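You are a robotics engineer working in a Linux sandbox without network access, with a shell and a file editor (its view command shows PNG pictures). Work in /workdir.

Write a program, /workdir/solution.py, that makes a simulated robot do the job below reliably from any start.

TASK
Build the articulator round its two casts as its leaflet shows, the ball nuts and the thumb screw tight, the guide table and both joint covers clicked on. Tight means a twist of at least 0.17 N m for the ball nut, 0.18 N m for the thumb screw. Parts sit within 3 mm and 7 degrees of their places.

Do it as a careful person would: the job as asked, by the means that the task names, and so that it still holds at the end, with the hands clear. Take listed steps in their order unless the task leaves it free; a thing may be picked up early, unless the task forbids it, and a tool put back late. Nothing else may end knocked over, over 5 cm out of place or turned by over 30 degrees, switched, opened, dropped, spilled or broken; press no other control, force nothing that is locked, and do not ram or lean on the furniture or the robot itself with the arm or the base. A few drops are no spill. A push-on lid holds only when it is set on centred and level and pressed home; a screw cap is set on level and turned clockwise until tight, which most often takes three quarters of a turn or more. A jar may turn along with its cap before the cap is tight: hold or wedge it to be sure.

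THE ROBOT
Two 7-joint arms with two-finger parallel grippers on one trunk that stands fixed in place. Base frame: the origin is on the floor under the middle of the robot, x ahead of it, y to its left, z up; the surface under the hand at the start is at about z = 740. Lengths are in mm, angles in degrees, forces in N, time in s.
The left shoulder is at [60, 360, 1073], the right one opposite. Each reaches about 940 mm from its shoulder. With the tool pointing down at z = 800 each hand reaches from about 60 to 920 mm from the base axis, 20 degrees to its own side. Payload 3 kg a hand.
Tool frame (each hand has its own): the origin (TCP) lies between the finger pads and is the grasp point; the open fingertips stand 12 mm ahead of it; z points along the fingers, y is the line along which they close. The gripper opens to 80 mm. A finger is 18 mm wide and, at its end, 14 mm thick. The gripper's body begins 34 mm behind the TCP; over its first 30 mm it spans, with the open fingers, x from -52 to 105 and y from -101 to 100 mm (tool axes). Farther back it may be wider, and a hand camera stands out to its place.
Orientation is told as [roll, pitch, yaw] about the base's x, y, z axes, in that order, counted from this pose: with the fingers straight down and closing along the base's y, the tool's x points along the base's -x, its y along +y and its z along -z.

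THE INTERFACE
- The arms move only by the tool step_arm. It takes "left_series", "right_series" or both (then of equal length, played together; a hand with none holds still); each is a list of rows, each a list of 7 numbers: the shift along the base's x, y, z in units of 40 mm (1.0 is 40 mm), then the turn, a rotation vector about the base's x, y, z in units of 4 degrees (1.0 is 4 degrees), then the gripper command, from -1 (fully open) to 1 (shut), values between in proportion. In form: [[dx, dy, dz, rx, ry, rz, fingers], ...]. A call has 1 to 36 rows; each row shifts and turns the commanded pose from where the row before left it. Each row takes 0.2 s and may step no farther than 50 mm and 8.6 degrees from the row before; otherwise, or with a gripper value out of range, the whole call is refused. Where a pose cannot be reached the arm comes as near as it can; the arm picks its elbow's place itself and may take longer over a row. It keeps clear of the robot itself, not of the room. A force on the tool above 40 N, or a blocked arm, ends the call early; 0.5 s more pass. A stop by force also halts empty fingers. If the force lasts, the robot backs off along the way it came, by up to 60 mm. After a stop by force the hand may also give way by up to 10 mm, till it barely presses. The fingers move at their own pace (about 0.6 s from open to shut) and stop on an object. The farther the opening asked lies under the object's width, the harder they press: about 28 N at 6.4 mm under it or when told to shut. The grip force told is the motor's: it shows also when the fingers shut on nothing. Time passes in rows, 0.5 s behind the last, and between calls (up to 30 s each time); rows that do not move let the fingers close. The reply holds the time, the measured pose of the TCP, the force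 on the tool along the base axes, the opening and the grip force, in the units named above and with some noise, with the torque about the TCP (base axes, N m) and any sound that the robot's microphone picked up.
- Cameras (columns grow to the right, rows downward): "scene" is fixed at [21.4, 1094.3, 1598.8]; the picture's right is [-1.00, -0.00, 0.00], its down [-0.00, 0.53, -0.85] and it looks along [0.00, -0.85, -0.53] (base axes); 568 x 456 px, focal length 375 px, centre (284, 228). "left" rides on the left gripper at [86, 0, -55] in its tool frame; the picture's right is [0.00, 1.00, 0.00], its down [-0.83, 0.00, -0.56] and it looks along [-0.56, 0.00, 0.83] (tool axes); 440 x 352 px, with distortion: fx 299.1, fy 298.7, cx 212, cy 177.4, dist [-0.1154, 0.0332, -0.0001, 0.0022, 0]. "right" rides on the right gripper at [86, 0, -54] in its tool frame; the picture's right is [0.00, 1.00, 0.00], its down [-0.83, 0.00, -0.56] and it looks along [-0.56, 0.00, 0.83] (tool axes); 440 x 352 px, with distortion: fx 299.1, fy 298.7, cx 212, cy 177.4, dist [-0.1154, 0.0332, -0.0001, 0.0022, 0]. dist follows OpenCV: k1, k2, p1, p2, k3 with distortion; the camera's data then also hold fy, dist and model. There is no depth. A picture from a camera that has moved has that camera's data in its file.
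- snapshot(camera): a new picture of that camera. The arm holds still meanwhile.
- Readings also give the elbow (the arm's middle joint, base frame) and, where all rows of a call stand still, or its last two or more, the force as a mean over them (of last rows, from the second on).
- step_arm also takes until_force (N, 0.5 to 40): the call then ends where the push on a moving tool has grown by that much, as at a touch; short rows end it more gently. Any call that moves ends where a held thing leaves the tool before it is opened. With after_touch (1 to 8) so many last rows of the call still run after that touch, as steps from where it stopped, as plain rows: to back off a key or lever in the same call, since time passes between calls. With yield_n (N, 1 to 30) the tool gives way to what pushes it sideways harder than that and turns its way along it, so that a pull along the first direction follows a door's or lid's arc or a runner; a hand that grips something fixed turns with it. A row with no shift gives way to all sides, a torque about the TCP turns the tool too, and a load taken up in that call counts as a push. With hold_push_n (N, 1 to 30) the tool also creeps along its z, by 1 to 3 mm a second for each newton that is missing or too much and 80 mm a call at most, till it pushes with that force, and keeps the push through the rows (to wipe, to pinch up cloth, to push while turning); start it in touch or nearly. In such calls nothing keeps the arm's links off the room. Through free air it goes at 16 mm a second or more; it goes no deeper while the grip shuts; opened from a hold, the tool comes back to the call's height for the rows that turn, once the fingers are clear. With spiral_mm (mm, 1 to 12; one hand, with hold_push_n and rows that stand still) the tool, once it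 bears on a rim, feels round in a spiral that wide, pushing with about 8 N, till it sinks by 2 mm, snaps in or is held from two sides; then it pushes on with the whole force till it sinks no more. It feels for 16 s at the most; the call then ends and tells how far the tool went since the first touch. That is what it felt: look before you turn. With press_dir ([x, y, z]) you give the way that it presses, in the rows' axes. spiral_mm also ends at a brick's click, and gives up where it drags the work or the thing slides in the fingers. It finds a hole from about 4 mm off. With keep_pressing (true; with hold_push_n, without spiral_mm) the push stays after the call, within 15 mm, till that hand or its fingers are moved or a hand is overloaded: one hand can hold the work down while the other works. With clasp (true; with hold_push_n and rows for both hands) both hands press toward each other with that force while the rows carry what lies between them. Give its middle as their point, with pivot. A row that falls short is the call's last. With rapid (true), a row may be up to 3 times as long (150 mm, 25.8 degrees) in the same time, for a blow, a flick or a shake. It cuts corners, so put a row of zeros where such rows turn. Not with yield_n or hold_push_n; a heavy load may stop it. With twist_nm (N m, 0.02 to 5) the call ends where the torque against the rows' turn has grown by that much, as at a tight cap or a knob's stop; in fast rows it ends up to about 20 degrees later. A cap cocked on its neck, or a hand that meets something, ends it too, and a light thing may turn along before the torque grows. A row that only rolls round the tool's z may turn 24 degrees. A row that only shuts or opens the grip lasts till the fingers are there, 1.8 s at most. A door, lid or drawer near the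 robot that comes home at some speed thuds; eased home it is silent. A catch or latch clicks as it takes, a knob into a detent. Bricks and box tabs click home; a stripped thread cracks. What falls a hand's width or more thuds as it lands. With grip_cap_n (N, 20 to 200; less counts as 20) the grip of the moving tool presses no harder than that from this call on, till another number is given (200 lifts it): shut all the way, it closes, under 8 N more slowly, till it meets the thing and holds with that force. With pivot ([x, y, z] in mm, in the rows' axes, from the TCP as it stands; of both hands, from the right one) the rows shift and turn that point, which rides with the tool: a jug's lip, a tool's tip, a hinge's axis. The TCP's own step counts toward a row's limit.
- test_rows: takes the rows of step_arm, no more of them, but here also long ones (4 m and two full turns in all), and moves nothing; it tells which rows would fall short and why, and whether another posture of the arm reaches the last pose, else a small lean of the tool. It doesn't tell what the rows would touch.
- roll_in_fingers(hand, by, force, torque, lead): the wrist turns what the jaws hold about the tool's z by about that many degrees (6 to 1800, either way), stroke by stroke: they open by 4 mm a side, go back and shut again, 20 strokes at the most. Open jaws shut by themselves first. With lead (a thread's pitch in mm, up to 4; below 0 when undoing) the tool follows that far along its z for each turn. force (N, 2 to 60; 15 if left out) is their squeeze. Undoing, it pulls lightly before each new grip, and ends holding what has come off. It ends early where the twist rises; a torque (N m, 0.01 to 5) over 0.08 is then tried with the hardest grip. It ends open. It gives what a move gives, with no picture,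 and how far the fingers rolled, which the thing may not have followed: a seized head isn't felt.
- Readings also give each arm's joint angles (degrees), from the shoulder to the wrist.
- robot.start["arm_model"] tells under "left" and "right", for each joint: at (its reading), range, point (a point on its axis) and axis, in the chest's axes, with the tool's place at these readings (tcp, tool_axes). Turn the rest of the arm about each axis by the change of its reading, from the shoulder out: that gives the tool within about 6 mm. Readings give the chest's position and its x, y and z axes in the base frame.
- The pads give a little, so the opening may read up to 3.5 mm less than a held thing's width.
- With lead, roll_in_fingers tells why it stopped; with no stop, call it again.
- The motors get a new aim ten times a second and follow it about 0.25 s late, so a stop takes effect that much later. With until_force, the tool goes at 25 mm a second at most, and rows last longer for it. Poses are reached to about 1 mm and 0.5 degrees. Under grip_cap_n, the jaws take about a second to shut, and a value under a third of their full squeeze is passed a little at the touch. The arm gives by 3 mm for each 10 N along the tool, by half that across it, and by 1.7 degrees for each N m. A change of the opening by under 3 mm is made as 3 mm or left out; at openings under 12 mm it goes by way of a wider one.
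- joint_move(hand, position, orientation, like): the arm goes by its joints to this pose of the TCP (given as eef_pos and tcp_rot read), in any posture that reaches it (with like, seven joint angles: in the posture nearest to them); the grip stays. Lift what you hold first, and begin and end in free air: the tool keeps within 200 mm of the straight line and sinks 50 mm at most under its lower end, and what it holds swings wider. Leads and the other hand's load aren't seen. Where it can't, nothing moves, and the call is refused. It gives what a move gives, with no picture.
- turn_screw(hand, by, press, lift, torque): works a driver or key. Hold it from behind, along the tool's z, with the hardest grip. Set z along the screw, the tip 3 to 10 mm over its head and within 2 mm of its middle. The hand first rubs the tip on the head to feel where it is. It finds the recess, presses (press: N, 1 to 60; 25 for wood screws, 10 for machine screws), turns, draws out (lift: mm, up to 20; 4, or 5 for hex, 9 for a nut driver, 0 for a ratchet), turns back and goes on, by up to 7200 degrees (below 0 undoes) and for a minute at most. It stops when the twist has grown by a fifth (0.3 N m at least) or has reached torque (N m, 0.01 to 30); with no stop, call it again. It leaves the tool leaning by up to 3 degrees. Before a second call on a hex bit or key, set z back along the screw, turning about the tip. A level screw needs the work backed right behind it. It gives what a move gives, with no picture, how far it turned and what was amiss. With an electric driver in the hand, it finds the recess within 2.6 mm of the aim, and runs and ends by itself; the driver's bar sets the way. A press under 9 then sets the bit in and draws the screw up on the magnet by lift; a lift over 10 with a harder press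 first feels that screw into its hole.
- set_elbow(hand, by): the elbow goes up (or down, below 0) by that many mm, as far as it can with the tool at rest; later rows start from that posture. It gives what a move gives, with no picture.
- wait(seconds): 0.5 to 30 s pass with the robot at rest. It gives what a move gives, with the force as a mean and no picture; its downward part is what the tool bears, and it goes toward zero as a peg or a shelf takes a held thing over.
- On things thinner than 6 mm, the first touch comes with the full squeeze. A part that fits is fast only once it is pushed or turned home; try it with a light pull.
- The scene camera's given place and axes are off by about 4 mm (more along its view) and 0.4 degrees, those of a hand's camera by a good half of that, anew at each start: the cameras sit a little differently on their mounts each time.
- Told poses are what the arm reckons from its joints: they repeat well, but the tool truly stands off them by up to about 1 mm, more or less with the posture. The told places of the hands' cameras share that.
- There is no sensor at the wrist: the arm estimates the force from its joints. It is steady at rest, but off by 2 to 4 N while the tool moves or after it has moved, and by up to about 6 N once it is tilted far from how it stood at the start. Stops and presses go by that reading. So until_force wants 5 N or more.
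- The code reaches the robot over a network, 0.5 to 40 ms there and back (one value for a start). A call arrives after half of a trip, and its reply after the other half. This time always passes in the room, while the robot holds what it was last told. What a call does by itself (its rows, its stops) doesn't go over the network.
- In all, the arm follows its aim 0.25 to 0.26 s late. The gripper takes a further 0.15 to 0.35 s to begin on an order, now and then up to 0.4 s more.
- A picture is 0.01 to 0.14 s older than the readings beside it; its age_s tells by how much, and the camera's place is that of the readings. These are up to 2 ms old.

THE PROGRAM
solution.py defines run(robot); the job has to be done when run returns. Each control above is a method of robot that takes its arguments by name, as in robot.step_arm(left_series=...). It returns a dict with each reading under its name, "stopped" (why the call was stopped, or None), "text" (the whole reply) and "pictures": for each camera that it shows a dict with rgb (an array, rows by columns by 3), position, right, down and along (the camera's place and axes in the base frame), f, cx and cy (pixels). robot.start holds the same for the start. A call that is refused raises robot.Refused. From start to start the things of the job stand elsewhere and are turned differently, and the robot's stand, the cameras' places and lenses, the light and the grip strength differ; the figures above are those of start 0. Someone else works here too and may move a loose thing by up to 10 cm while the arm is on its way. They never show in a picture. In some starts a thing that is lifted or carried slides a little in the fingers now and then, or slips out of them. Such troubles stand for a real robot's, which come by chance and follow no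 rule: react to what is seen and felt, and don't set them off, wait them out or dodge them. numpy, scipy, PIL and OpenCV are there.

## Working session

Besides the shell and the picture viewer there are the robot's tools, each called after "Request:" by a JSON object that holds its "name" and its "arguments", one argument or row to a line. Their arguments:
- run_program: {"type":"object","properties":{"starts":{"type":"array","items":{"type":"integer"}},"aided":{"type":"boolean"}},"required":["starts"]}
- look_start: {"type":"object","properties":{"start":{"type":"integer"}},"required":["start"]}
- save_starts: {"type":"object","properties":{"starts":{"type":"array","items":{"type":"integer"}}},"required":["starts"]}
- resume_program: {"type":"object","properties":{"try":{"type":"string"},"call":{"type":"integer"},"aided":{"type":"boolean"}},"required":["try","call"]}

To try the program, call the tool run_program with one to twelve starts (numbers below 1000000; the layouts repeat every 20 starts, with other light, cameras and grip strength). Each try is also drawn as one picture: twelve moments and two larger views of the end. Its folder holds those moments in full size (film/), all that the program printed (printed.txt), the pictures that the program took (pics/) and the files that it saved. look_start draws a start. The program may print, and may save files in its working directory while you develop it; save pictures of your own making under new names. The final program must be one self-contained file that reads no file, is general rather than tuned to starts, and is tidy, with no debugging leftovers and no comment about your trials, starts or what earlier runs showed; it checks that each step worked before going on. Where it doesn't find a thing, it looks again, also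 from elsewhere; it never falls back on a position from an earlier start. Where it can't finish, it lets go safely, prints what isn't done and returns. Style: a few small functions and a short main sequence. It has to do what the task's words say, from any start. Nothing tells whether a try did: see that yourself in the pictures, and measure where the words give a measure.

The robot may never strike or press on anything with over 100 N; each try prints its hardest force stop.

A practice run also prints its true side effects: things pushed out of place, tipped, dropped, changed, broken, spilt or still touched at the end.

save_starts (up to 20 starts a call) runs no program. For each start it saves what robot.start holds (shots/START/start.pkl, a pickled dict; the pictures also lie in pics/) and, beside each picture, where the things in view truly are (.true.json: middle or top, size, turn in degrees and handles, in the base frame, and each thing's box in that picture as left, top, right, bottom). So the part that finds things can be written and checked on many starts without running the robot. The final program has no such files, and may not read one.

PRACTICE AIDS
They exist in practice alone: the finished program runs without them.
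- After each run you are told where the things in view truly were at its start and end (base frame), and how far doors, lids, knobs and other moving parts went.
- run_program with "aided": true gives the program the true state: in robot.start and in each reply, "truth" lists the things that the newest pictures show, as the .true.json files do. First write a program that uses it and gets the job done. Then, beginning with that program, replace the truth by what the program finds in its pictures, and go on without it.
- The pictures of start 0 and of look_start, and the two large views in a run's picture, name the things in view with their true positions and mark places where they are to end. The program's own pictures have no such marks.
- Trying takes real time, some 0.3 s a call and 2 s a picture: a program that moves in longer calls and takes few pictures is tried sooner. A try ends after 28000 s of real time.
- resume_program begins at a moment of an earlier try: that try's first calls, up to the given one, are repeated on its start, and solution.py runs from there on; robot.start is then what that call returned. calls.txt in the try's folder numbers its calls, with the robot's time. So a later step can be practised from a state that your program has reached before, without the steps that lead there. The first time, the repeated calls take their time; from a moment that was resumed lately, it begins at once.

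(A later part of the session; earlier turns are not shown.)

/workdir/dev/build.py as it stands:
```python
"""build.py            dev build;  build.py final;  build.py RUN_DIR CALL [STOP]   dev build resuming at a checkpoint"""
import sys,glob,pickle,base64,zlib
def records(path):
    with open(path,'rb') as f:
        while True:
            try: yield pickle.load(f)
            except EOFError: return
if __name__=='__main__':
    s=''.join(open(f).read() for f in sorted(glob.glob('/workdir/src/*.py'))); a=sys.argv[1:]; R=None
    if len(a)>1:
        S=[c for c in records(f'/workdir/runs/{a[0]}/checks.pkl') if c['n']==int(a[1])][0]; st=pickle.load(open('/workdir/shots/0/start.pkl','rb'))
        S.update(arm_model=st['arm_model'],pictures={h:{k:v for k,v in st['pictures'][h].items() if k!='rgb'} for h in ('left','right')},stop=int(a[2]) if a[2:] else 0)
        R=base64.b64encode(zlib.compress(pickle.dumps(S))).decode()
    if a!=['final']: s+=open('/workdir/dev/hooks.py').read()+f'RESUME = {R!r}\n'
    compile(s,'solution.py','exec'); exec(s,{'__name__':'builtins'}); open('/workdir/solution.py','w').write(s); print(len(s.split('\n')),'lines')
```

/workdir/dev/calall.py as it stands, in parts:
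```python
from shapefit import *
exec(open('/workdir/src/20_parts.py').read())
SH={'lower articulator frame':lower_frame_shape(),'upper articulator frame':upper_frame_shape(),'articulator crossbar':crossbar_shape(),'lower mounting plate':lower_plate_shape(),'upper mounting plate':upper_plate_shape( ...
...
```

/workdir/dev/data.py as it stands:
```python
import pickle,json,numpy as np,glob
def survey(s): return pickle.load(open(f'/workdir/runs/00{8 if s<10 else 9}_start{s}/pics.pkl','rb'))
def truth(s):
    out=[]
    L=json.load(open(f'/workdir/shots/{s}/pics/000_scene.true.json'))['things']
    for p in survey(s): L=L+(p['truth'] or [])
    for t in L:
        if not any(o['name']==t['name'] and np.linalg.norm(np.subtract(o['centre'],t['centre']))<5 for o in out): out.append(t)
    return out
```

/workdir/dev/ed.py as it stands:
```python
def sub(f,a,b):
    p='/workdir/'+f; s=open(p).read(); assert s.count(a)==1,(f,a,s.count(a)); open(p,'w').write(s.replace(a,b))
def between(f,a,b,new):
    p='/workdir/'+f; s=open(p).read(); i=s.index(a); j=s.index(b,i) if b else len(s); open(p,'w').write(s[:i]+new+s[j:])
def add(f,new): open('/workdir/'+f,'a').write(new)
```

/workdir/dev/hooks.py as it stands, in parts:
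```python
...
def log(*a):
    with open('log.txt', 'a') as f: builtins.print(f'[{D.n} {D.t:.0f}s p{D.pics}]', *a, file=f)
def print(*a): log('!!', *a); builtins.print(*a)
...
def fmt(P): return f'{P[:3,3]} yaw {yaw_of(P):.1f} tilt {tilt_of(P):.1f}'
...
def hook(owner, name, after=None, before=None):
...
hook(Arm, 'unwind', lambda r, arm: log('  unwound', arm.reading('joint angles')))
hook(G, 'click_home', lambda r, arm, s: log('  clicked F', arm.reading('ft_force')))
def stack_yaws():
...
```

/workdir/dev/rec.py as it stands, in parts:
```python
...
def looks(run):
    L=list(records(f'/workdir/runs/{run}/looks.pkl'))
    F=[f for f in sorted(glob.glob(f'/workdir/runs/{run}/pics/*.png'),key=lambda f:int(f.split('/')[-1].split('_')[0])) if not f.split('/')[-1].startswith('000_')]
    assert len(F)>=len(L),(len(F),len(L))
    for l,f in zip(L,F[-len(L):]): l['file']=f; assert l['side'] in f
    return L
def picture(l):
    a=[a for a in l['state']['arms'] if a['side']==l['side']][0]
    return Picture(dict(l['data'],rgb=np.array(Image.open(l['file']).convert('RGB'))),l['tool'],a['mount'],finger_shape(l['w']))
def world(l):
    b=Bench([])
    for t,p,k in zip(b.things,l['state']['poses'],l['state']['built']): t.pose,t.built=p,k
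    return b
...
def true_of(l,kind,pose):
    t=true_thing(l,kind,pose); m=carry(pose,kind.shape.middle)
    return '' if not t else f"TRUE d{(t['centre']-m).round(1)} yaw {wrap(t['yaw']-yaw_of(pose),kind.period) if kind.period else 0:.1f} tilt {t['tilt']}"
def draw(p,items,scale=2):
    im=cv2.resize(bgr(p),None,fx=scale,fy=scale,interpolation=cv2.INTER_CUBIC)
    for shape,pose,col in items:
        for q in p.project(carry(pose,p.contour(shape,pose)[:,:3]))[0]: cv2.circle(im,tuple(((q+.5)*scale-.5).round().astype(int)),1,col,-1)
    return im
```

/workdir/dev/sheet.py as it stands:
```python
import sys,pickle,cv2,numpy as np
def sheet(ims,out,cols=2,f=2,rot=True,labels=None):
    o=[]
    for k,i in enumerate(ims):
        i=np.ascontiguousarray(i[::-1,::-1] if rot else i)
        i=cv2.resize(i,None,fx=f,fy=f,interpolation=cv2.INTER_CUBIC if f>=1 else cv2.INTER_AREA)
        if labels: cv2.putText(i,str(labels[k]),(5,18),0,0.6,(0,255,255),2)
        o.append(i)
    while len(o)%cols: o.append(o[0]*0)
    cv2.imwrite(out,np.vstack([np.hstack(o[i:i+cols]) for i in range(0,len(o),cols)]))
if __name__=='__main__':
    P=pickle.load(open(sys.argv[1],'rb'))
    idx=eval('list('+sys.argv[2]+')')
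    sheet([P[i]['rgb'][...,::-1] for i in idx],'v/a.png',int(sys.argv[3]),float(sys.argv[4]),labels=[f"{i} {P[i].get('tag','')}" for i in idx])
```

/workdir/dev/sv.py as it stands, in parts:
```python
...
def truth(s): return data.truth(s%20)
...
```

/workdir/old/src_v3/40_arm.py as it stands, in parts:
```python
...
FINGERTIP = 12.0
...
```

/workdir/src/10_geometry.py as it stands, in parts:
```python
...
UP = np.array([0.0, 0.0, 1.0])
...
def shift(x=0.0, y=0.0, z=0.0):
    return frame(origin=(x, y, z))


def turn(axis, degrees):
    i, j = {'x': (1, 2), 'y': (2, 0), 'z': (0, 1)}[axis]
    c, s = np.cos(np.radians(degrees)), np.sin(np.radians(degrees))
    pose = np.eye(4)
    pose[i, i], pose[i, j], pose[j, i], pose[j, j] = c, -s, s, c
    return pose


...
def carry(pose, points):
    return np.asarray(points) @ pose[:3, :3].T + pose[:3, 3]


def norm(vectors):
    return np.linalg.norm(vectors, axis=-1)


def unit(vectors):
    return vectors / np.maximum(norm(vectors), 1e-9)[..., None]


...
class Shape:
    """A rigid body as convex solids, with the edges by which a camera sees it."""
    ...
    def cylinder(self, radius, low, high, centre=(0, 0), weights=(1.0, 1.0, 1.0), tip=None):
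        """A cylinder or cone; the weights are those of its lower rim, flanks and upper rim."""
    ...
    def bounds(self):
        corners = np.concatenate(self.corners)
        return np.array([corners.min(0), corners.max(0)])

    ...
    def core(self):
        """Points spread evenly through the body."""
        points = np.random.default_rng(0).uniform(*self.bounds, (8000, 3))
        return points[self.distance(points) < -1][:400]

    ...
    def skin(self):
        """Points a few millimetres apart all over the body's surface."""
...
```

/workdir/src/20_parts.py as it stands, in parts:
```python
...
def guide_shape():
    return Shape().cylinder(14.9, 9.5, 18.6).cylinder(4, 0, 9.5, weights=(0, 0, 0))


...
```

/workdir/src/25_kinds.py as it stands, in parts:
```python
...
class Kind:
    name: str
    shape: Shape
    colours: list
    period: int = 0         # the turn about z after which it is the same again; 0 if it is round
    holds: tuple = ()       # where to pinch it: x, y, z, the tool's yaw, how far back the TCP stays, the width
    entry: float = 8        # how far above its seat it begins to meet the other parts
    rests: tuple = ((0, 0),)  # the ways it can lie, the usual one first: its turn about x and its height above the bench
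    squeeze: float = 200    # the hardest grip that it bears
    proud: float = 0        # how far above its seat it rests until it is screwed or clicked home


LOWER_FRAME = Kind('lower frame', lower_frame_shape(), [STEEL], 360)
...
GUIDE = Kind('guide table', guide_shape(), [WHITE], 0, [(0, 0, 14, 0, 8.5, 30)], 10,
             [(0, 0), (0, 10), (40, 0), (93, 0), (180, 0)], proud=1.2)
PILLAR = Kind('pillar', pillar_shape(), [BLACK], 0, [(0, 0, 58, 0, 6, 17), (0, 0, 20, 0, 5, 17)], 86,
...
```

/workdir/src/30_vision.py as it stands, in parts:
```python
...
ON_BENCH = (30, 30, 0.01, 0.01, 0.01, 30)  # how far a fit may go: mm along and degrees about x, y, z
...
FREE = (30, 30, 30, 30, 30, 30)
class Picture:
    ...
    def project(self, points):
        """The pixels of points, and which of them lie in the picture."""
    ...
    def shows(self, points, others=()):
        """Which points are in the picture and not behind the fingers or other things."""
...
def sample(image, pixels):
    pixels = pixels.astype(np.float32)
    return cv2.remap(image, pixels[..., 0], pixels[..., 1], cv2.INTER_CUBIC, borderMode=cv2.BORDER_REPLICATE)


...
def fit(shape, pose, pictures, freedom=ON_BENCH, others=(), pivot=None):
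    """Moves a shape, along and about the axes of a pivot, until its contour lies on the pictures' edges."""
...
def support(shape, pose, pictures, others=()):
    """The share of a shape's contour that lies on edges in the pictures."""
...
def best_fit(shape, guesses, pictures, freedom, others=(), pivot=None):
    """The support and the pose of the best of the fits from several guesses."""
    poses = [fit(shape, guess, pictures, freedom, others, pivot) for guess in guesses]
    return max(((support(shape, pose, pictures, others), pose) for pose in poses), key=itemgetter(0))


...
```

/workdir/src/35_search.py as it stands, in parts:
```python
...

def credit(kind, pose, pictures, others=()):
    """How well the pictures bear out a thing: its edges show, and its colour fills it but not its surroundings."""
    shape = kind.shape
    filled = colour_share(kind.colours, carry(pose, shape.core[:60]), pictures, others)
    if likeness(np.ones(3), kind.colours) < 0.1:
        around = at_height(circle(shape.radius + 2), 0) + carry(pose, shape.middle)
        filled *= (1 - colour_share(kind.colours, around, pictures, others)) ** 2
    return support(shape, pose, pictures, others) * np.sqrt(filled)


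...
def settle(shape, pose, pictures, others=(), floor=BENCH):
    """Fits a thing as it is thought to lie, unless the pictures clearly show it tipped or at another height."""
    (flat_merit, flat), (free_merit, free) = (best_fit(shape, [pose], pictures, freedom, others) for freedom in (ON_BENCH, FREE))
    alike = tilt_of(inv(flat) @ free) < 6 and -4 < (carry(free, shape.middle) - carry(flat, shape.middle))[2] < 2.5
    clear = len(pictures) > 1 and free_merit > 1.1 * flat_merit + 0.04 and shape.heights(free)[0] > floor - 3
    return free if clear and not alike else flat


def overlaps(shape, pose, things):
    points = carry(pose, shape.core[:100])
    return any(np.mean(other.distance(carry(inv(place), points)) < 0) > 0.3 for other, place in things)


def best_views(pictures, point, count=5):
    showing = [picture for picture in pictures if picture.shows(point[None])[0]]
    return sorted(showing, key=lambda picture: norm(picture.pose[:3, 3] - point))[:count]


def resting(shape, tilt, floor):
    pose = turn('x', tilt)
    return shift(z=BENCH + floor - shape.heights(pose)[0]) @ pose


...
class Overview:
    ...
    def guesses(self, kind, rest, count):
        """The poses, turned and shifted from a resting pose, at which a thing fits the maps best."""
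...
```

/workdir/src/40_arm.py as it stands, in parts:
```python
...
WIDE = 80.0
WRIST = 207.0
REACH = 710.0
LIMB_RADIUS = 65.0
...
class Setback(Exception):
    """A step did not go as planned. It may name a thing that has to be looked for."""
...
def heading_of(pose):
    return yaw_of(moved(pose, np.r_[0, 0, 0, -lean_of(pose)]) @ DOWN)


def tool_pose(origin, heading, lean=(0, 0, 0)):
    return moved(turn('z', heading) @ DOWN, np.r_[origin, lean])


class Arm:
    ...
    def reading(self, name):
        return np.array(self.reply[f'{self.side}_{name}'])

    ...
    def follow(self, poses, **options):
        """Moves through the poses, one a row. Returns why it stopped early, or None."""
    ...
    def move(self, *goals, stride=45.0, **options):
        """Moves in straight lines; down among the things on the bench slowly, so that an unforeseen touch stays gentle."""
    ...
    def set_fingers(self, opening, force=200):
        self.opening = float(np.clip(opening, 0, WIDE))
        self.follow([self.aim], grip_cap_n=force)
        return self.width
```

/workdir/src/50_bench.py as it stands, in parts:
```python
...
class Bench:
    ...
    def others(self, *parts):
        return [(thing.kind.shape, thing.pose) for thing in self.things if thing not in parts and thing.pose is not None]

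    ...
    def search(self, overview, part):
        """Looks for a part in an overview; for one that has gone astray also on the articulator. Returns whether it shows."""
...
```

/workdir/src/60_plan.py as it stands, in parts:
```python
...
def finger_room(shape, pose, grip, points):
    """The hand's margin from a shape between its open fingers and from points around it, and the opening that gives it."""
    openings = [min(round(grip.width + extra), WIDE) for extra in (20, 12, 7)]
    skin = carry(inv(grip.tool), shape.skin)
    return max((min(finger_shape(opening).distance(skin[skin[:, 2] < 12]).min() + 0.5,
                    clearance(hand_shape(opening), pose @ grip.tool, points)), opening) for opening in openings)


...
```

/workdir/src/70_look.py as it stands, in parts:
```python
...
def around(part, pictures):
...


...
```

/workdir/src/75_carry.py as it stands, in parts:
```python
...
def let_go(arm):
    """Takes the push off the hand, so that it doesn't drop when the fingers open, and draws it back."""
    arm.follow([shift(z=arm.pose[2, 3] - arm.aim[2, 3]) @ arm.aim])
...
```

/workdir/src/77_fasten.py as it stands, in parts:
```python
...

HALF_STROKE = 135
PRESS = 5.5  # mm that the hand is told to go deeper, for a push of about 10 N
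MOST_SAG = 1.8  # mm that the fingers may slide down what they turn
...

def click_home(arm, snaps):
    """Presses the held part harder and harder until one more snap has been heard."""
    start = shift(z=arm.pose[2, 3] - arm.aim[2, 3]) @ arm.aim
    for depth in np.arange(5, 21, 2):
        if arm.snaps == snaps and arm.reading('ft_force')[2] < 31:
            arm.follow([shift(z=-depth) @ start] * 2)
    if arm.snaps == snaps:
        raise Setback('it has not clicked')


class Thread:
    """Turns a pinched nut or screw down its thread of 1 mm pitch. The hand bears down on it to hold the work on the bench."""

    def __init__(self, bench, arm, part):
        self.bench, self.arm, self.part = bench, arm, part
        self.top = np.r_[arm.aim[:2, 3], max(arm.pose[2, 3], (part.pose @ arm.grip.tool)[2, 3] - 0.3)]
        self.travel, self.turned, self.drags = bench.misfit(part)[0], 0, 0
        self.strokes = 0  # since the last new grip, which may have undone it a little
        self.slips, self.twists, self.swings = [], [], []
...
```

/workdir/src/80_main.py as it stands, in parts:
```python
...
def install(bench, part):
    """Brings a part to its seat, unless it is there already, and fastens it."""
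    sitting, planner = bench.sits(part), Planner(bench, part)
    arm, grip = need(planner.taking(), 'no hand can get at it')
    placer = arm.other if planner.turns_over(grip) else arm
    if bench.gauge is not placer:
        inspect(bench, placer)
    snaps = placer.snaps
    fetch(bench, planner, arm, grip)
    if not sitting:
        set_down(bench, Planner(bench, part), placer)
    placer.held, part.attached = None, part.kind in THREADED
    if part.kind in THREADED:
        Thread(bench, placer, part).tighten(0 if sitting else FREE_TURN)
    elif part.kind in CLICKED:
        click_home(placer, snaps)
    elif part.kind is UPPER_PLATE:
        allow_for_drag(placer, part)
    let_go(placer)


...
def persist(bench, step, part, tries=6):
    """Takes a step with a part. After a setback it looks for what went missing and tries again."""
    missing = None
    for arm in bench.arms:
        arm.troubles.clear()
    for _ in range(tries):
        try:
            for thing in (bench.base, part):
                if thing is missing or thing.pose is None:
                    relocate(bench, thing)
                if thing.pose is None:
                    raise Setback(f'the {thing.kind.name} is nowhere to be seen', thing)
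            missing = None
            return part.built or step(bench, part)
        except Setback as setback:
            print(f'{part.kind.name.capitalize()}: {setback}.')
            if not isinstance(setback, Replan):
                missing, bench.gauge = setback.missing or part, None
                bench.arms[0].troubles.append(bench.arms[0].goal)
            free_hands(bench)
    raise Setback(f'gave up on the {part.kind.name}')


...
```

```bash
cd /workdir && for f in runs/03[3-8]_*/log.txt; do awk -v f=$(echo $f | cut -d/ -f2) '/!!.*left the tool/{w=1; s=$0; sub(/: the held.*/,"",s)} w&&/find /{print f, s, "|", $0; w=0}' $f; done | sed 's/\[[0-9]* [0-9]*s \(p[0-9]*\)\]/\1/g; s/  */ /g' | cut -c1-170; ls -d runs/03[3-8]_*/log.txt | wc -l; grep -c hand_over runs/03[3-8]_*/log.txt | grep -v ":0"
```

```text
033_start108 p169 !! Ball nut: stopped in row 1 (left hand) | p175 find ball nut 0.50 [ 562. -121.2 833. ] yaw -0.3 tilt 0.0
034_start133 p23 !! Blue plate: stopped in row 6 (right hand) | p32 find blue plate 0.66 [ 604.2 -170.5 740. ] yaw 95.6 tilt 0.0
035_start128 p63 !! Pillar: stopped in row 4 (right hand) | p67 find pillar 0.38 [ 724.5 -169.8 766. ] yaw -0.4 tilt 0.0
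035_start130 p60 !! Red plate: stopped in row 5 (right hand) | p64 find red plate 0.63 [ 446.1 -316. 740. ] yaw 119.5 tilt 0.0
035_start132 p72 !! Pillar: stopped in row 5 (right hand) | p78 find pillar 0.32 [ 699.3 -430.9 766. ] yaw 6.7 tilt 0.0
035_start134 p301 !! Ball nut: stopped in row 7 (left hand) | p307 find ball nut 0.35 [474.6 379.9 753.5] yaw -31.6 tilt 115.1
035_start134 p361 !! Ball nut: stopped in row 16 (left hand) | p367 find ball nut 0.45 [400.6 188.1 752.4] yaw -93.1 tilt 90.0
035_start137 p73 !! Pillar: stopped in row 5 (right hand) | p77 find pillar 0.44 [ 632.6 -312.7 748.5] yaw 52.2 tilt 90.0
036_start129 p79 !! Crossbar: stopped in row 4 (right hand) | p88 find crossbar 0.63 [674.5 10.5 740. ] yaw 100.2 tilt 0.0
036_start137 p178 !! Thumb screw: stopped in row 9 (right hand) | p184 find thumb screw 0.44 [423.2 -32.2 775.4] yaw -23.4 tilt 177.0
036_start156 p62 !! Upper cast: stopped in row 4 (right hand) | p66 find upper cast 0.65 [ 394.8 -196.8 739.5] yaw 151.9 tilt 0.0
036_start156 p174 !! Thumb screw: stopped in row 22 (right hand) | p178 find thumb screw 0.12 [ 541.1 -157.2 765.8] yaw -15.5 tilt 93.0
038_start201 p172 !! Incisal pin: stopped in row 4 (right hand) | p178 find incisal pin 0.52 [ 674.3 -259.5 744. ] yaw 6.1 tilt 0.0
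038_start218 p65 !! Pillar: stopped in row 4 (right hand) | p69 find pillar 0.37 [ 771. -359.3 766. ] yaw 1.9 tilt 0.0
038_start219 p41 !! Wax bite: stopped in row 5 (right hand) | p45 find wax bite 0.63 [ 804.3 -262.7 740. ] yaw 136.1 tilt 0.0
52
runs/033_start106/log.txt:1
runs/034_start120/log.txt:2
runs/034_start121/log.txt:1
runs/034_start122/log.txt:1
runs/034_start123/log.txt:1
runs/034_start125/log.txt:1
runs/034_start127/log.txt:1
runs/034_start133/log.txt:1
runs/034_start24/log.txt:1
runs/035_start134/log.txt:4
runs/035_start138/log.txt:1
runs/035_start141/log.txt:1
runs/036_start129/log.txt:1
runs/036_start131/log.txt:1
runs/036_start134/log.txt:2
runs/036_start137/log.txt:2
runs/036_start139/log.txt:1
runs/036_start141/log.txt:1
runs/036_start146/log.txt:1
runs/036_start148/log.txt:1
runs/036_start150/log.txt:2
runs/036_start152/log.txt:1
runs/036_start155/log.txt:1
runs/036_start156/log.txt:2
runs/038_start201/log.txt:1
runs/038_start205/log.txt:3
runs/038_start207/log.txt:3
runs/038_start213/log.txt:1
runs/038_start218/log.txt:1
runs/038_start219/log.txt:1
runs/038_start227/log.txt:1
runs/038_start243/log.txt:1
```

```bash
cd /workdir
grep -h '!!' runs/03[4-8]_*/log.txt | sed 's/^.*!! //; s/in row [0-9]* ([a-z]* hand)//; s/; the comm.*//' | grep -v "Not done\|reach" | sort | uniq -c | sort -rn | cut -c1-130
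```

```text
     28 The articulator is built.
      7 Stopped: gave up on the ball nut.
      5 Thumb screw: the fingers missed it.
      5 Guide table: it has not clicked.
      4 Red plate: it does not come to rest in its place.
      4 Pillar: stopped : the held thing left the tool
      3 Wax bite: the wax bite is not where it lay.
      2 Wax bite: the hand met something on its way.
      2 Upper cast: it does not come to rest in its place.
      2 Thumb screw: the thumb screw is not where it lay.
      2 Thumb screw: stopped : the held thing left the tool
      2 Red plate: the red plate is not where it lay.
      2 Guide table: the guide table is not where it lay.
      2 Guide table: stopped : the force on the tool passed its limit at 40 N (the readings are from after the stop)
      2 Crossbar: it does not come to rest in its place.
      2 Ball nut: stopped : the held thing left the tool
      1 Wax bite: stopped : the held thing left the tool
      1 Upper frame: the upper frame is not where it lay.
      1 Upper cast: the upper cast is not where it lay.
      1 Upper cast: the hand met something on its way.
      1 Upper cast: the fingers missed it.
      1 Upper cast: stopped : the held thing left the tool
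      1 Thumb screw: it does not get tight.
      1 Stopped: gave up on the thumb screw.
      1 Stopped: gave up on the red plate.
      1 Stopped: gave up on the pillar.
      1 Stopped: gave up on the guide table.
      1 Stopped: gave up on the blue plate.
      1 Setting the pillar down: it does not come to rest in its place.
      1 Red plate: the hand met something on its way.
      1 Red plate: stopped : the held thing left the tool
      1 Pillar: it does not come to rest in its place.
      1 Lower cast: the lower cast is not where it lay.
      1 Lower cast: it does not come to rest in its place.
      1 Joint cover: the lower frame is not where it stood.
      1 Joint cover: the joint cover is not where it lay.
      1 Joint cover: it has not clicked.
      1 Incisal pin: stopped : the held thing left the tool
      1 Guide table: the hand met something on its way.
      1 Guide table: it lies otherwise than it seemed.
      1 Crossbar: the hand met something on its way.
      1 Crossbar: the crossbar is not where it lay.
      1 Crossbar: stopped : the held thing left the tool
      1 Crossbar: it does not sit in its place.
      1 Blue plate: the hand met something on its way.
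      1 Blue plate: the blue plate is not where it lay.
      1 Blue plate: stopped : the held thing left the tool
      1 Ball nut: the ball nut is not where it lay.
      1 Ball nut: stopped : the arm was blocked (forearm on something outside)
      1 Ball nut: no hand can get at it.
```

```bash
cd /workdir && cat dev/sv.py | head -20; cat > dev/t_g.py <<'E'
exec(open('/workdir/dev/rec.py').read())
L=looks('038_start243'); ims=[]
sh=Shape().cylinder(14.9, 9.5, 18.6).cylinder(4, 0, 9.5)
for i in (57,59,60,61,44,45):
    l=L[i]; p=picture(l); t=[t for t in l['truth'] if 'guide' in t['name']]
    if not t: print('none',i); continue
    t=t[0]; print(i,t['centre'],t['tilt'],t.get('size'))
    pose=shift(*t['centre'])@turn('x',t['tilt'])@shift(*-sh.middle)
    pose=fit(GUIDE.shape,pose,[p])
    c=p.project(np.array([t['centre']],float))[0][0]; s=int(8*norm(p.pose[:3,3]-pose[:3,3])/200)+1
    for items in ([],[(sh,pose,(0,255,0))]):
        im=draw(p,items,s); ims.append(cv2.getRectSubPix(im,(400,400),tuple(c*s)))
    for q in ((0,0,2),(0,0,5),(0,0,18.6)): print('  ',q,sample(p.rgb,p.project(carry(pose,[[q]]))[0])[0,0].round(2))
ims+= [ims[0]*0]*(-len(ims)%4)
cv2.imwrite('v/a.png',np.vstack([np.hstack(ims[k:k+4]) for k in range(0,len(ims),4)]))
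E
OMP_NUM_THREADS=1 python3 dev/t_g.py
```

```text
"""Loads the sources and the recorded surveys."""
import sys,glob,pickle,time;sys.path.insert(0,'/workdir/dev')
for _f in sorted(glob.glob('/workdir/src/*.py')): exec(compile(open(_f).read(),_f,'exec'))
import data
from sheet import sheet
np.set_printoptions(suppress=True,linewidth=200,precision=2)
NEW=[40,41,43,44,45,47,50,52,53,54,58,59]
def load(s):
    if s<20:
        C=pickle.load(open('/workdir/dev/calall.pkl','rb')); P=[p for p in data.survey(s) if p['tag']=='survey']
        L=[dict(data=p,tool=frame(p['pose'][1],p['pose'][0]),mount=C[s,p['hand']][1],tag='survey '+p['hand']) for p in P]
    else: L=pickle.load(open(f'/workdir/runs/029_start{s}/log.pkl','rb'))
    out=[]
    for h in ('left','right'):
        M=[l for l in L if l['tag']=='survey '+h]; a=Arm.__new__(Arm); a.mount=M[0]['mount']
        Q=[Picture(l['data'],l['tool'],a.mount,finger_shape(80)) for l in M]; a.calibrate(Q); out+=Q
    return out
def truth(s): return data.truth(s%20)
def fmt(P): return f'{P[:3,3].round(1)} yaw {yaw_of(P):.0f} tilt {tilt_of(P):.0f}'
def bgr(p): return np.clip(p.rgb[...,::-1]*140,0,255).astype(np.uint8)
57 [509.0, -80.0, 767.0] 180 [30.0, 30.0, 19.0]
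   (0, 0, 2) [0.32 0.31 0.33]
   (0, 0, 5) [0.32 0.31 0.33]
   (0, 0, 18.6) [0.87 0.84 0.82]
59 [509.0, -80.0, 767.0] 180 [30.0, 30.0, 19.0]
   (0, 0, 2) [0.28 0.29 0.3 ]
   (0, 0, 5) [0.22 0.23 0.24]
   (0, 0, 18.6) [0.93 0.89 0.87]
60 [509.0, -80.0, 767.0] 180 [30.0, 30.0, 19.0]
   (0, 0, 2) [0.29 0.29 0.29]
   (0, 0, 5) [0.22 0.21 0.22]
   (0, 0, 18.6) [0.96 0.92 0.9 ]
61 [509.0, -80.0, 767.0] 180 [30.0, 30.0, 19.0]
   (0, 0, 2) [0.25 0.25 0.25]
   (0, 0, 5) [0.23 0.24 0.23]
   (0, 0, 18.6) [0.84 0.82 0.79]
44 [509.0, -81.0, 759.0] 0 [30.0, 30.0, 19.0]
   (0, 0, 2) [1.31 1.26 1.22]
   (0, 0, 5) [1.31 1.25 1.22]
   (0, 0, 18.6) [1.29 1.24 1.2 ]
45 [509.0, -81.0, 759.0] 0 [30.0, 30.0, 19.0]
   (0, 0, 2) [0.87 0.84 0.8 ]
   (0, 0, 5) [1.23 1.19 1.14]
   (0, 0, 18.6) [1.03 1.   0.97]
```

View /workdir/v/a.png

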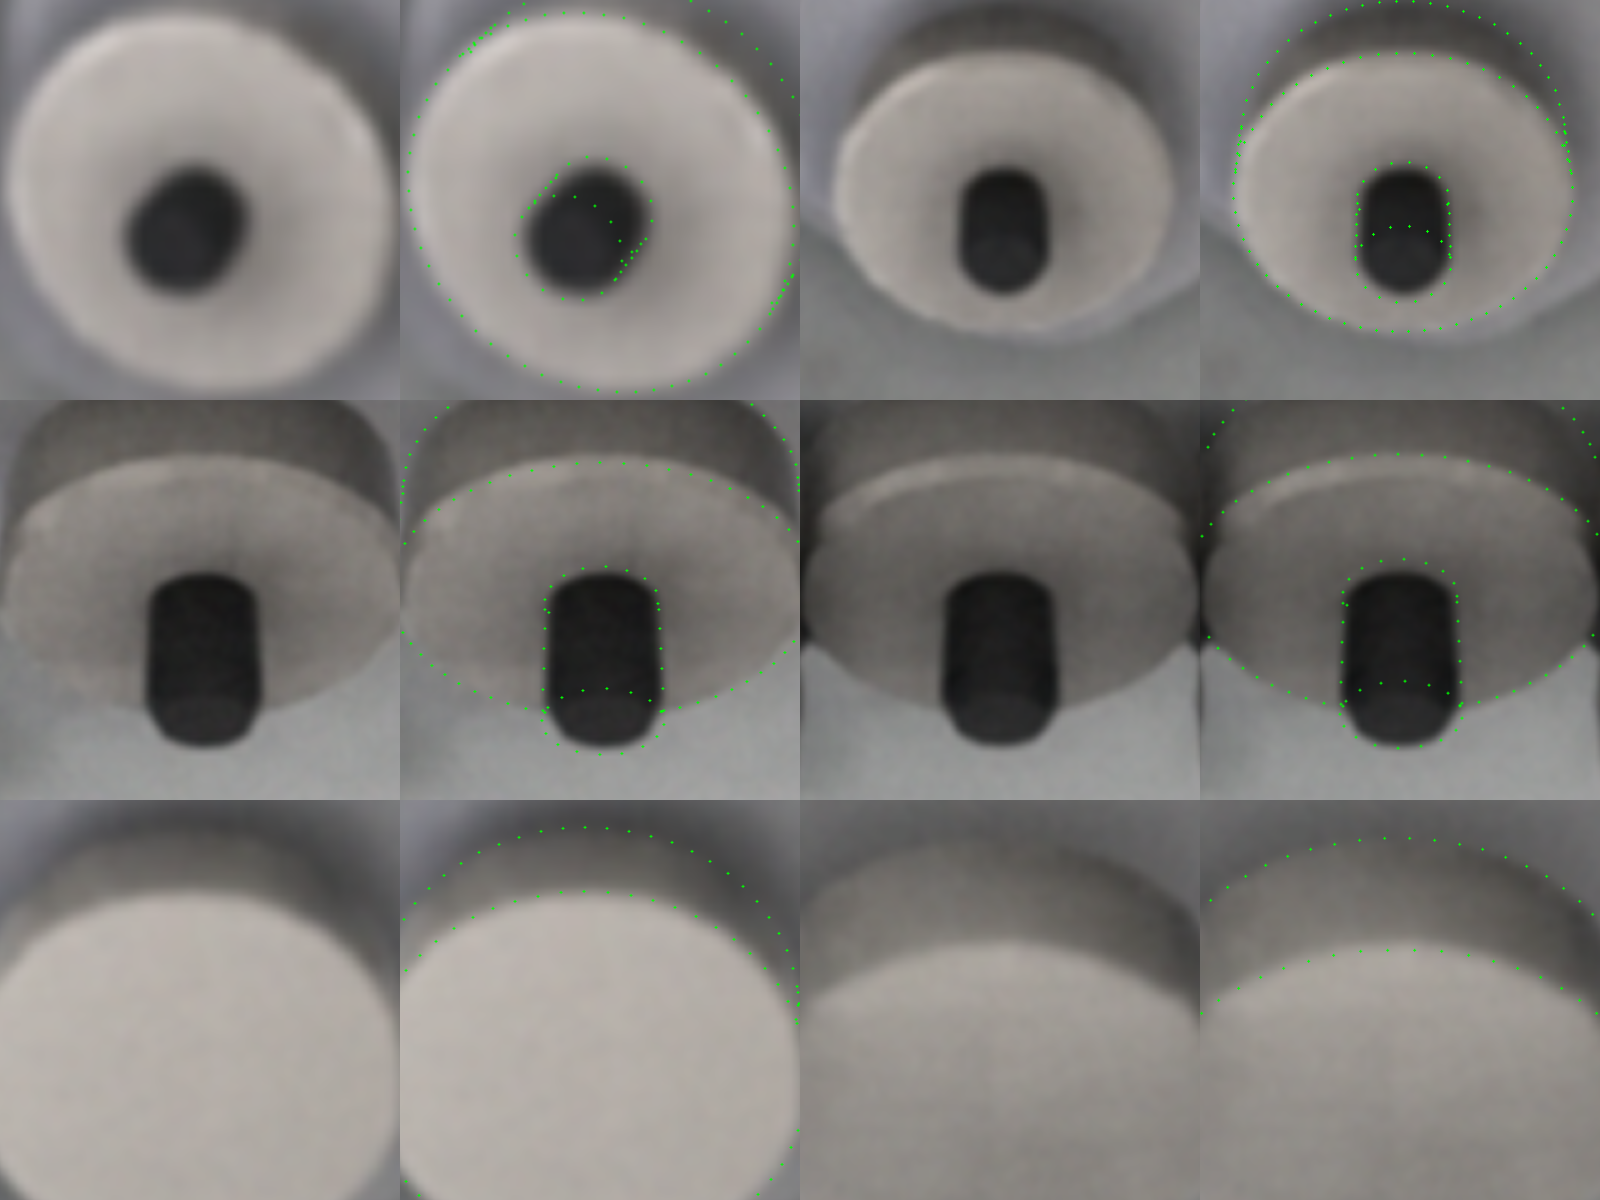

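```bash
cd /workdir && cp -r src old/src_v8 && cat > /tmp/e.py <<'E'
exec(open('/workdir/dev/ed.py').read())
between('src/77_fasten.py','def click_home','class Thread','''def press_on(arm, snaps):
    """Presses down harder and harder until one more snap has been heard. Returns whether it has."""
    start = shift(z=arm.pose[2, 3] - arm.aim[2, 3]) @ arm.aim
    for depth in range(5, 20):
        if arm.snaps == snaps and norm(arm.reading('ft_force')) < MOST_PUSH:
            arm.follow([shift(z=-depth) @ start] * 2)
    return arm.snaps > snaps


def click_home(arm, part, snaps):
    """Presses the pinched part home; failing that, with the shut fingertips on its top."""
    if not press_on(arm, snaps):
        let_go(arm)
        arm.set_fingers(0)
        top = tool_pose(carry(part.pose, UP * (part.kind.shape.bounds[1, 2] + FINGERTIP)), heading_of(arm.aim))
        arm.move(shift(z=8) @ top)
        arm.move(shift(z=-6) @ top, stride=2, until_force=8)
        press_on(arm, snaps)
    if not arm.snaps + arm.other.snaps:
        raise Setback('it has not clicked')


''')
sub('src/77_fasten.py','HALF_STROKE = 135\n','MOST_PUSH = 29  # N\nHALF_STROKE = 135\n')
sub('src/40_arm.py','WRIST = 207.0\n','FINGERTIP, WRIST = 12.0, 207.0  # mm ahead of and behind the TCP\n')
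sub('src/60_plan.py','skin[skin[:, 2] < 12]','skin[skin[:, 2] < FINGERTIP]')
sub('src/80_main.py','click_home(placer, snaps)','click_home(placer, part, snaps)')
sub('src/80_main.py','        arm.troubles.clear()\n','        arm.troubles, arm.snaps = [], 0\n')
sub('dev/hooks.py',"hook(G, 'click_home', lambda r, arm, s: log('  clicked F', arm.reading('ft_force')))","hook(G, 'press_on', lambda r, arm, s: log('  pressed', r, 'F', arm.reading('ft_force')))")
E
python3 /tmp/e.py; sed -n '/==== guide/,/hand_over/p' runs/038_start207/log.txt | cut -c1-190 | head -24; grep -h -A5 "==== guide" runs/038_start227/log.txt runs/034_start127/log.txt runs/034_start123/log.txt | cut -c1-190
```

```text
[60 128s p26] ==== guide table real 306
[60 128s p26]   pick right lean 0 at [-0.1  1.  24.5] room 5.6 50
[62 137s p27]   recheck1 c0.62 [ 731.9 -104.   744.3] yaw 175.3 tilt 25.1 TRUE d[-1.9  1.1  2.2] yaw 0 tilt 0
[64 143s p27] !! Guide table: the hand met something on its way.
[64 143s p27] free_hands
[67 147s p27] relocate
[76 176s p31]   find guide table 0.65 [ 725.5 -103.8  770. ] yaw -54.9 tilt 178.7
[80 189s p33]   frame left 0.56 [587.  -40.4 740. ] yaw -88.9 tilt 0.0 TRUE d[0.3 0.5 0. ] yaw -0 tilt 0
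[80 189s p33]   pick right lean 180 at [-0.   0.   5.2] room 7.9 50
[83 202s p34]   recheck1 c0.66 [ 726.4 -104.1  770. ] yaw -13.5 tilt 178.7 TRUE d[-0.4  1.3 -5.7] yaw 0 tilt 0
[85 207s p35]   recheck2 c0.58 [ 724.9 -103.   773.4] yaw -107.0 tilt 179.6 TRUE d[ 1.1 -0.  -9.1] yaw 0 tilt 0
[88 210s p36]   picked w 28.5 23.2 off [-0.1 -0.   0.1] yaw 0.0 tilt 0.0
[88 210s p36] hand_over
[59 127s p26] ==== guide table real 302
[59 127s p26]   pick right lean 0 at [ 0.   0.  22.5] room 9.7 50
[61 133s p27]   recheck1 c0.79 [ 726.3 -103.5  745.3] yaw 4.2 tilt 1.7 TRUE d[-0.3  0.3  0.4] yaw 0 tilt 0
[63 137s p28]   recheck2 c0.33 [ 726.4 -103.5  745.3] yaw 4.2 tilt 1.7 TRUE d[-0.3  0.2  0.4] yaw 0 tilt 0
[65 138s p29]   picked w 28.3 42.3 off [-0.1 -0.  -0.2] yaw 0.0 tilt 0.0
[67 144s p30]   regard 0.49 was 0.46 d [-0.  -0.  -0.2] [-0.  0.  0.]  w 28.3 TRUE d[-0.1  0.1  0.6] yaw 0 tilt 1
--
[59 126s p26] ==== guide table real 358
[59 126s p26]   pick right lean 0 at [ 0.   0.  22.5] room 10.0 50
[61 132s p27]   recheck1 c0.79 [ 726.1 -104.   745.9] yaw -6.0 tilt 2.5 TRUE d[ 0.   0.6 -0.2] yaw 0 tilt 0
[63 135s p28]   recheck2 c0.48 [ 725.9 -103.9  745.9] yaw -6.0 tilt 2.5 TRUE d[ 0.1  0.5 -0.2] yaw 0 tilt 0
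[65 137s p29]   picked w 28.3 37.8 off [-0. -0. -0.] yaw 0.0 tilt 0.0
[67 142s p30]   regard 0.49 was 0.46 d [-0.  -0.   0.2] [-0.  0. -0.]  w 28.3 TRUE d[-0.4 -0.1 -0.2] yaw 0 tilt 3
--
[73 151s p30] ==== guide table real 364
[73 151s p30]   pick right lean 5 at [-0.5  0.5 22.5] room 3.6 42
[75 165s p31]   recheck1 c0.79 [ 730.5 -184.1  745.7] yaw -0.3 tilt 1.7 TRUE d[ 0.6 -0.1  0.1] yaw 0 tilt 0
[77 169s p32]   recheck2 c0.47 [ 730.3 -184.2  745.7] yaw -0.3 tilt 1.7 TRUE d[ 0.7 -0.1  0.1] yaw 0 tilt 0
[79 171s p33]   picked w 28.4 42.2 off [-0.3  0.   0.1] yaw 0.0 tilt 0.0
[81 178s p34]   regard 0.52 was 0.48 d [-0.  -0.   0.3] [ 0. -0.  0.]  w 28.4 TRUE d[0.5 0.1 0.8] yaw 0 tilt 2
```

```bash
cd /workdir && cat > dev/t_g2.py <<'E'
exec(open('/workdir/dev/rec.py').read())
for run in sys.argv[1:]:
    L=looks(run); st=L[18]['state']; P=[]
    for l in L[:18]: l['state']=st; P.append(picture(l))
    b=world(L[18]); part=b.parts[1]; t=[t for l in L[:18] for t in l['truth'] if 'guide' in t['name']][0]; print(run,t['centre'],t['tilt'],'est',fmt(part.pose))
    o=around(part,P); known=[(x.kind.shape,x.pose) for x in b.things if x.kind.shape.radius>GUIDE.shape.radius]; kind=GUIDE
    for tilt,floor in kind.rests:
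        for guess in o.guesses(kind,resting(kind.shape,tilt,floor),5):
            if norm(carry(guess,kind.shape.middle)-t['centre'])>20: continue
            V=best_views(P,carry(guess,kind.shape.middle))
            (m1,p1),(m2,p2)=(best_fit(kind.shape,[guess],V,f,known) for f in (ON_BENCH,FREE)); pose=settle(kind.shape,guess,V,known)
            print('  ',tilt,floor,f'flat {m1:.2f} free {m2:.2f}',fmt(p2),f'-> c{credit(kind,pose,V,known):.2f}',fmt(pose),overlaps(kind.shape,pose,known))
E
OMP_NUM_THREADS=1 python3 dev/t_g2.py 038_start207 038_start243 038_start227
```

```text
038_start207 [726.0, -103.0, 755.0] 0 est [ 725.  -109.8  744.3] yaw 170 tilt 25
   0 0 flat 0.43 free 0.52 [ 726.1 -105.3  742.9] yaw -15 tilt 7 -> c0.41 [ 725.3 -103.6  740. ] yaw -2 tilt 0 False
   0 10 flat 0.28 free 0.55 [ 726.3 -103.1  745.6] yaw 6 tilt 3 -> c0.54 [ 726.3 -103.1  745.6] yaw 6 tilt 3 False
   40 0 flat 0.35 free 0.51 [ 724.9 -109.8  744.4] yaw 163 tilt 25 -> c0.49 [ 724.9 -109.8  744.4] yaw 163 tilt 25 False
   40 0 flat 0.35 free 0.50 [ 726.9 -109.6  743.5] yaw -149 tilt 24 -> c0.48 [ 726.9 -109.6  743.5] yaw -149 tilt 24 False
   40 0 flat 0.32 free 0.43 [726.  -97.8 743.5] yaw -21 tilt 19 -> c0.42 [726.  -97.8 743.5] yaw -21 tilt 19 False
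   40 0 flat 0.28 free 0.46 [ 728.1 -100.9  743.9] yaw -43 tilt 13 -> c0.44 [ 728.1 -100.9  743.9] yaw -43 tilt 13 False
   40 0 flat 0.32 free 0.43 [ 730.5 -107.9  744.5] yaw -111 tilt 27 -> c0.42 [ 730.5 -107.9  744.5] yaw -111 tilt 27 False
   180 0 flat 0.29 free 0.39 [ 726.4 -102.4  764.3] yaw 101 tilt 174 -> c0.36 [ 726.4 -102.4  764.3] yaw 101 tilt 174 False
038_start243 [731.0, -184.0, 755.0] 0 est [ 730.1 -184.4  743.8] yaw -4 tilt 2
   0 0 flat 0.42 free 0.61 [ 730.1 -184.4  743.8] yaw -4 tilt 2 -> c0.59 [ 730.1 -184.4  743.8] yaw -4 tilt 2 False
   0 10 flat 0.41 free 0.61 [ 728.8 -183.7  746.5] yaw 4 tilt 2 -> c0.39 [ 729.8 -183.   750. ] yaw -3 tilt 0 False
   40 0 flat 0.31 free 0.48 [ 729.6 -179.   744.3] yaw 11 tilt 19 -> c0.46 [ 729.6 -179.   744.3] yaw 11 tilt 19 False
   40 0 flat 0.30 free 0.51 [ 730.4 -189.3  744.3] yaw 178 tilt 19 -> c0.49 [ 730.4 -189.3  744.3] yaw 178 tilt 19 False
   40 0 flat 0.30 free 0.48 [ 732.2 -179.7  744.6] yaw -32 tilt 19 -> c0.47 [ 732.2 -179.7  744.6] yaw -32 tilt 19 False
   40 0 flat 0.31 free 0.51 [ 727.8 -188.1  744.3] yaw 128 tilt 16 -> c0.50 [ 727.8 -188.1  744.3] yaw 128 tilt 16 False
   40 0 flat 0.31 free 0.53 [ 728.1 -182.   744.5] yaw 63 tilt 12 -> c0.52 [ 728.1 -182.   744.5] yaw 63 tilt 12 False
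038_start227 [726.0, -103.0, 755.0] 0 est [ 726.  -103.8  745.3] yaw 4 tilt 2
   0 0 flat 0.43 free 0.77 [ 726.  -103.8  745.3] yaw 4 tilt 2 -> c0.73 [ 726.  -103.8  745.3] yaw 4 tilt 2 False
   0 10 flat 0.36 free 0.77 [ 726.1 -103.5  745.5] yaw 5 tilt 1 -> c0.73 [ 726.1 -103.5  745.5] yaw 5 tilt 1 False
   40 0 flat 0.29 free 0.63 [ 724.4 -106.6  745.1] yaw 135 tilt 13 -> c0.59 [ 724.4 -106.6  745.1] yaw 135 tilt 13 False
   40 0 flat 0.27 free 0.59 [ 726.  -107.8  745.1] yaw -171 tilt 17 -> c0.56 [ 726.  -107.8  745.1] yaw -171 tilt 17 False
   40 0 flat 0.27 free 0.64 [ 727.1 -106.4  744.8] yaw -147 tilt 12 -> c0.60 [ 727.1 -106.4  744.8] yaw -147 tilt 12 False
   40 0 flat 0.31 free 0.62 [ 723.  -104.8  745.4] yaw 124 tilt 12 -> c0.59 [ 723.  -104.8  745.4] yaw 124 tilt 12 False
   40 0 flat 0.31 free 0.58 [728.  -99.9 745. ] yaw -35 tilt 16 -> c0.55 [728.  -99.9 745. ] yaw -35 tilt 16 False
   180 0 flat 0.23 free 0.35 [ 728.1 -102.4  765.5] yaw -178 tilt 177 -> c0.31 [ 728.1 -102.4  765.5] yaw -178 tilt 177 False
```

```bash
cd /workdir && cat > /tmp/e.py <<'E'
exec(open('/workdir/dev/ed.py').read())
sub('src/35_search.py','def credit(kind','''def right_way_up(shape, pose, pictures, others):
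    """From 0 to 1: how well the pictures agree that a thing is dark in the middle of its underside, and not of its top."""
    points, votes = carry(pose, np.r_[UP * shape.bounds[:, 2:], shape.core[:60]]), [True]
    for picture in pictures:
        values = sample(picture.rgb, picture.project(points[None])[0])[0].mean(1)
        facing = unit(picture.pose[:3, 3] - points[:2]) @ pose[:3, 2] * (-1, 1) > 0.6
        agrees = (values[:2] < 0.6 * np.percentile(values, 75)) == (True, False)
        votes += list(agrees[facing & picture.shows(points[:2], others)])
    return np.mean(votes)


def credit(kind''')
sub('src/35_search.py','''    return support(shape, pose, pictures, others) * np.sqrt(filled)''','''    if kind is GUIDE:
        filled *= right_way_up(shape, pose, pictures, others) ** 2
    return support(shape, pose, pictures, others) * np.sqrt(filled)''')
sub('src/35_search.py','    if kind is GUIDE:','    if kind.dark_below:')
sub('src/25_kinds.py','''screwed or clicked home
''','''screwed or clicked home
    dark_below: bool = False  # whether its outline is much the same upside down, but its underside has a dark middle
''')
sub('src/25_kinds.py','(180, 0)], proud=1.2)','(180, 0)], proud=1.2, dark_below=True)')
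sub('src/20_parts.py','cylinder(4, 0, 9.5, weights=(0, 0, 0))','cylinder(3.7, 0, 9.5, weights=(0.5, 0.5, 0.5))')
sub('src/35_search.py','''    (flat_merit, flat), (free_merit, free) = (best_fit(shape, [pose], pictures, freedom, others) for freedom in (ON_BENCH, FREE))
''','''    flat_merit, flat = best_fit(shape, [pose], pictures, ON_BENCH, others)
    free_merit, free = best_fit(shape, [pose, shift(z=5) @ pose], pictures, FREE, others)
''')
E
python3 /tmp/e.py
cat > dev/t_rel.py <<'E'
"""Replays every relocation of the given runs and compares with the truth."""
exec(open('/workdir/dev/rec.py').read())
for run in sys.argv[1:]:
    L=looks(run); i=0
    while i<len(L):
        j=i
        while j<len(L) and L[j]['tag'].endswith('relocate'): j+=1
        if j>i:
            b=world(L[i]); part=b.things[L[i]['part']]; P=[picture(l) for l in L[i:j]]; t0=time.time()
            ok=b.search(around(part,P),part); T=dict(truth=[t for l in L[i:j] for t in l['truth']])
            print(run,i,part.kind.name,ok,f'c{credit(part.kind,part.pose,best_views(P,part.centre),b.others(part)):.2f}',fmt(part.pose),true_of(T,part.kind,part.pose),f'{time.time()-t0:.0f}s',flush=True)
        i=j+1
E
export OMP_NUM_THREADS=1; (python3 dev/t_rel.py 038_start243 > /tmp/a.txt &  python3 dev/t_rel.py 038_start205 038_start207 > /tmp/b.txt; wait); cat /tmp/a.txt /tmp/b.txt; python3 dev/t_g2.py 038_start207 038_start243 | grep -v "^   40"
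```

```text
038_start243 34 guide table True c0.56 [508.5 -80.  750.9] yaw 5 tilt 4 TRUE d[ 0.8 -0.5 -1.2] yaw 0.0 tilt 0 8s
038_start243 51 guide table True c0.45 [508.6 -80.  774.4] yaw -57 tilt 179 TRUE d[ 0.3 -0.1  1.9] yaw 0.0 tilt 180 8s
038_start243 62 guide table True c0.40 [507.5 -80.7 778. ] yaw -82 tilt 178 TRUE d[ 1.3  0.4 -1.7] yaw 0.0 tilt 180 8s
038_start243 74 guide table True c0.47 [507.7 -80.7 776.7] yaw 65 tilt 179 TRUE d[ 1.4  0.6 -0.4] yaw 0.0 tilt 180 8s
038_start243 85 guide table True c0.40 [506.2 -79.6 774.9] yaw -114 tilt 179 TRUE d[ 1.6 -0.5  1.4] yaw 0.0 tilt 180 8s
038_start205 30 guide table True c0.43 [623.4 -77.2 748. ] yaw 10 tilt 0 TRUE d[0.6 1.2 1.7] yaw 0.0 tilt 0 15s
038_start205 47 guide table True c0.43 [625.5 -76.2 775.8] yaw 151 tilt 178 TRUE d[-0.1  0.1  0.5] yaw 0.0 tilt 180 15s
038_start205 57 guide table True c0.44 [625.1 -76.4 775.5] yaw 28 tilt 177 TRUE d[0.  0.  0.8] yaw 0.0 tilt 180 15s
038_start207 27 guide table True c0.65 [ 725.  -104.5  742.1] yaw 2 tilt 2 TRUE d[0.8 1.2 3.6] yaw 0.0 tilt 0 13s
038_start207 40 guide table True c0.55 [513.4 -41.9 771.7] yaw 150 tilt 177 TRUE d[0.1 0.  4.6] yaw 0.0 tilt 180 8s
038_start207 [726.0, -103.0, 755.0] 0 est [ 725.  -109.8  744.3] yaw 170 tilt 25
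   0 0 flat 0.43 free 0.52 [ 726.1 -105.3  742.9] yaw -15 tilt 7 -> c0.52 [ 726.4 -103.5  745.1] yaw 6 tilt 4 False
   0 10 flat 0.28 free 0.55 [ 726.3 -103.1  745.6] yaw 6 tilt 3 -> c0.54 [ 726.3 -103.1  745.6] yaw 6 tilt 3 False
   180 0 flat 0.27 free 0.34 [ 726.3 -102.5  764.1] yaw 130 tilt 174 -> c0.05 [ 726.3 -102.5  764.1] yaw 130 tilt 174 False
038_start243 [731.0, -184.0, 755.0] 0 est [ 730.1 -184.4  743.8] yaw -4 tilt 2
   0 0 flat 0.42 free 0.61 [ 730.1 -184.4  743.8] yaw -4 tilt 2 -> c0.59 [ 730.1 -184.4  743.8] yaw -4 tilt 2 False
   0 10 flat 0.41 free 0.61 [ 728.8 -183.7  746.5] yaw 4 tilt 2 -> c0.39 [ 729.8 -183.   750. ] yaw -3 tilt 0 False
```

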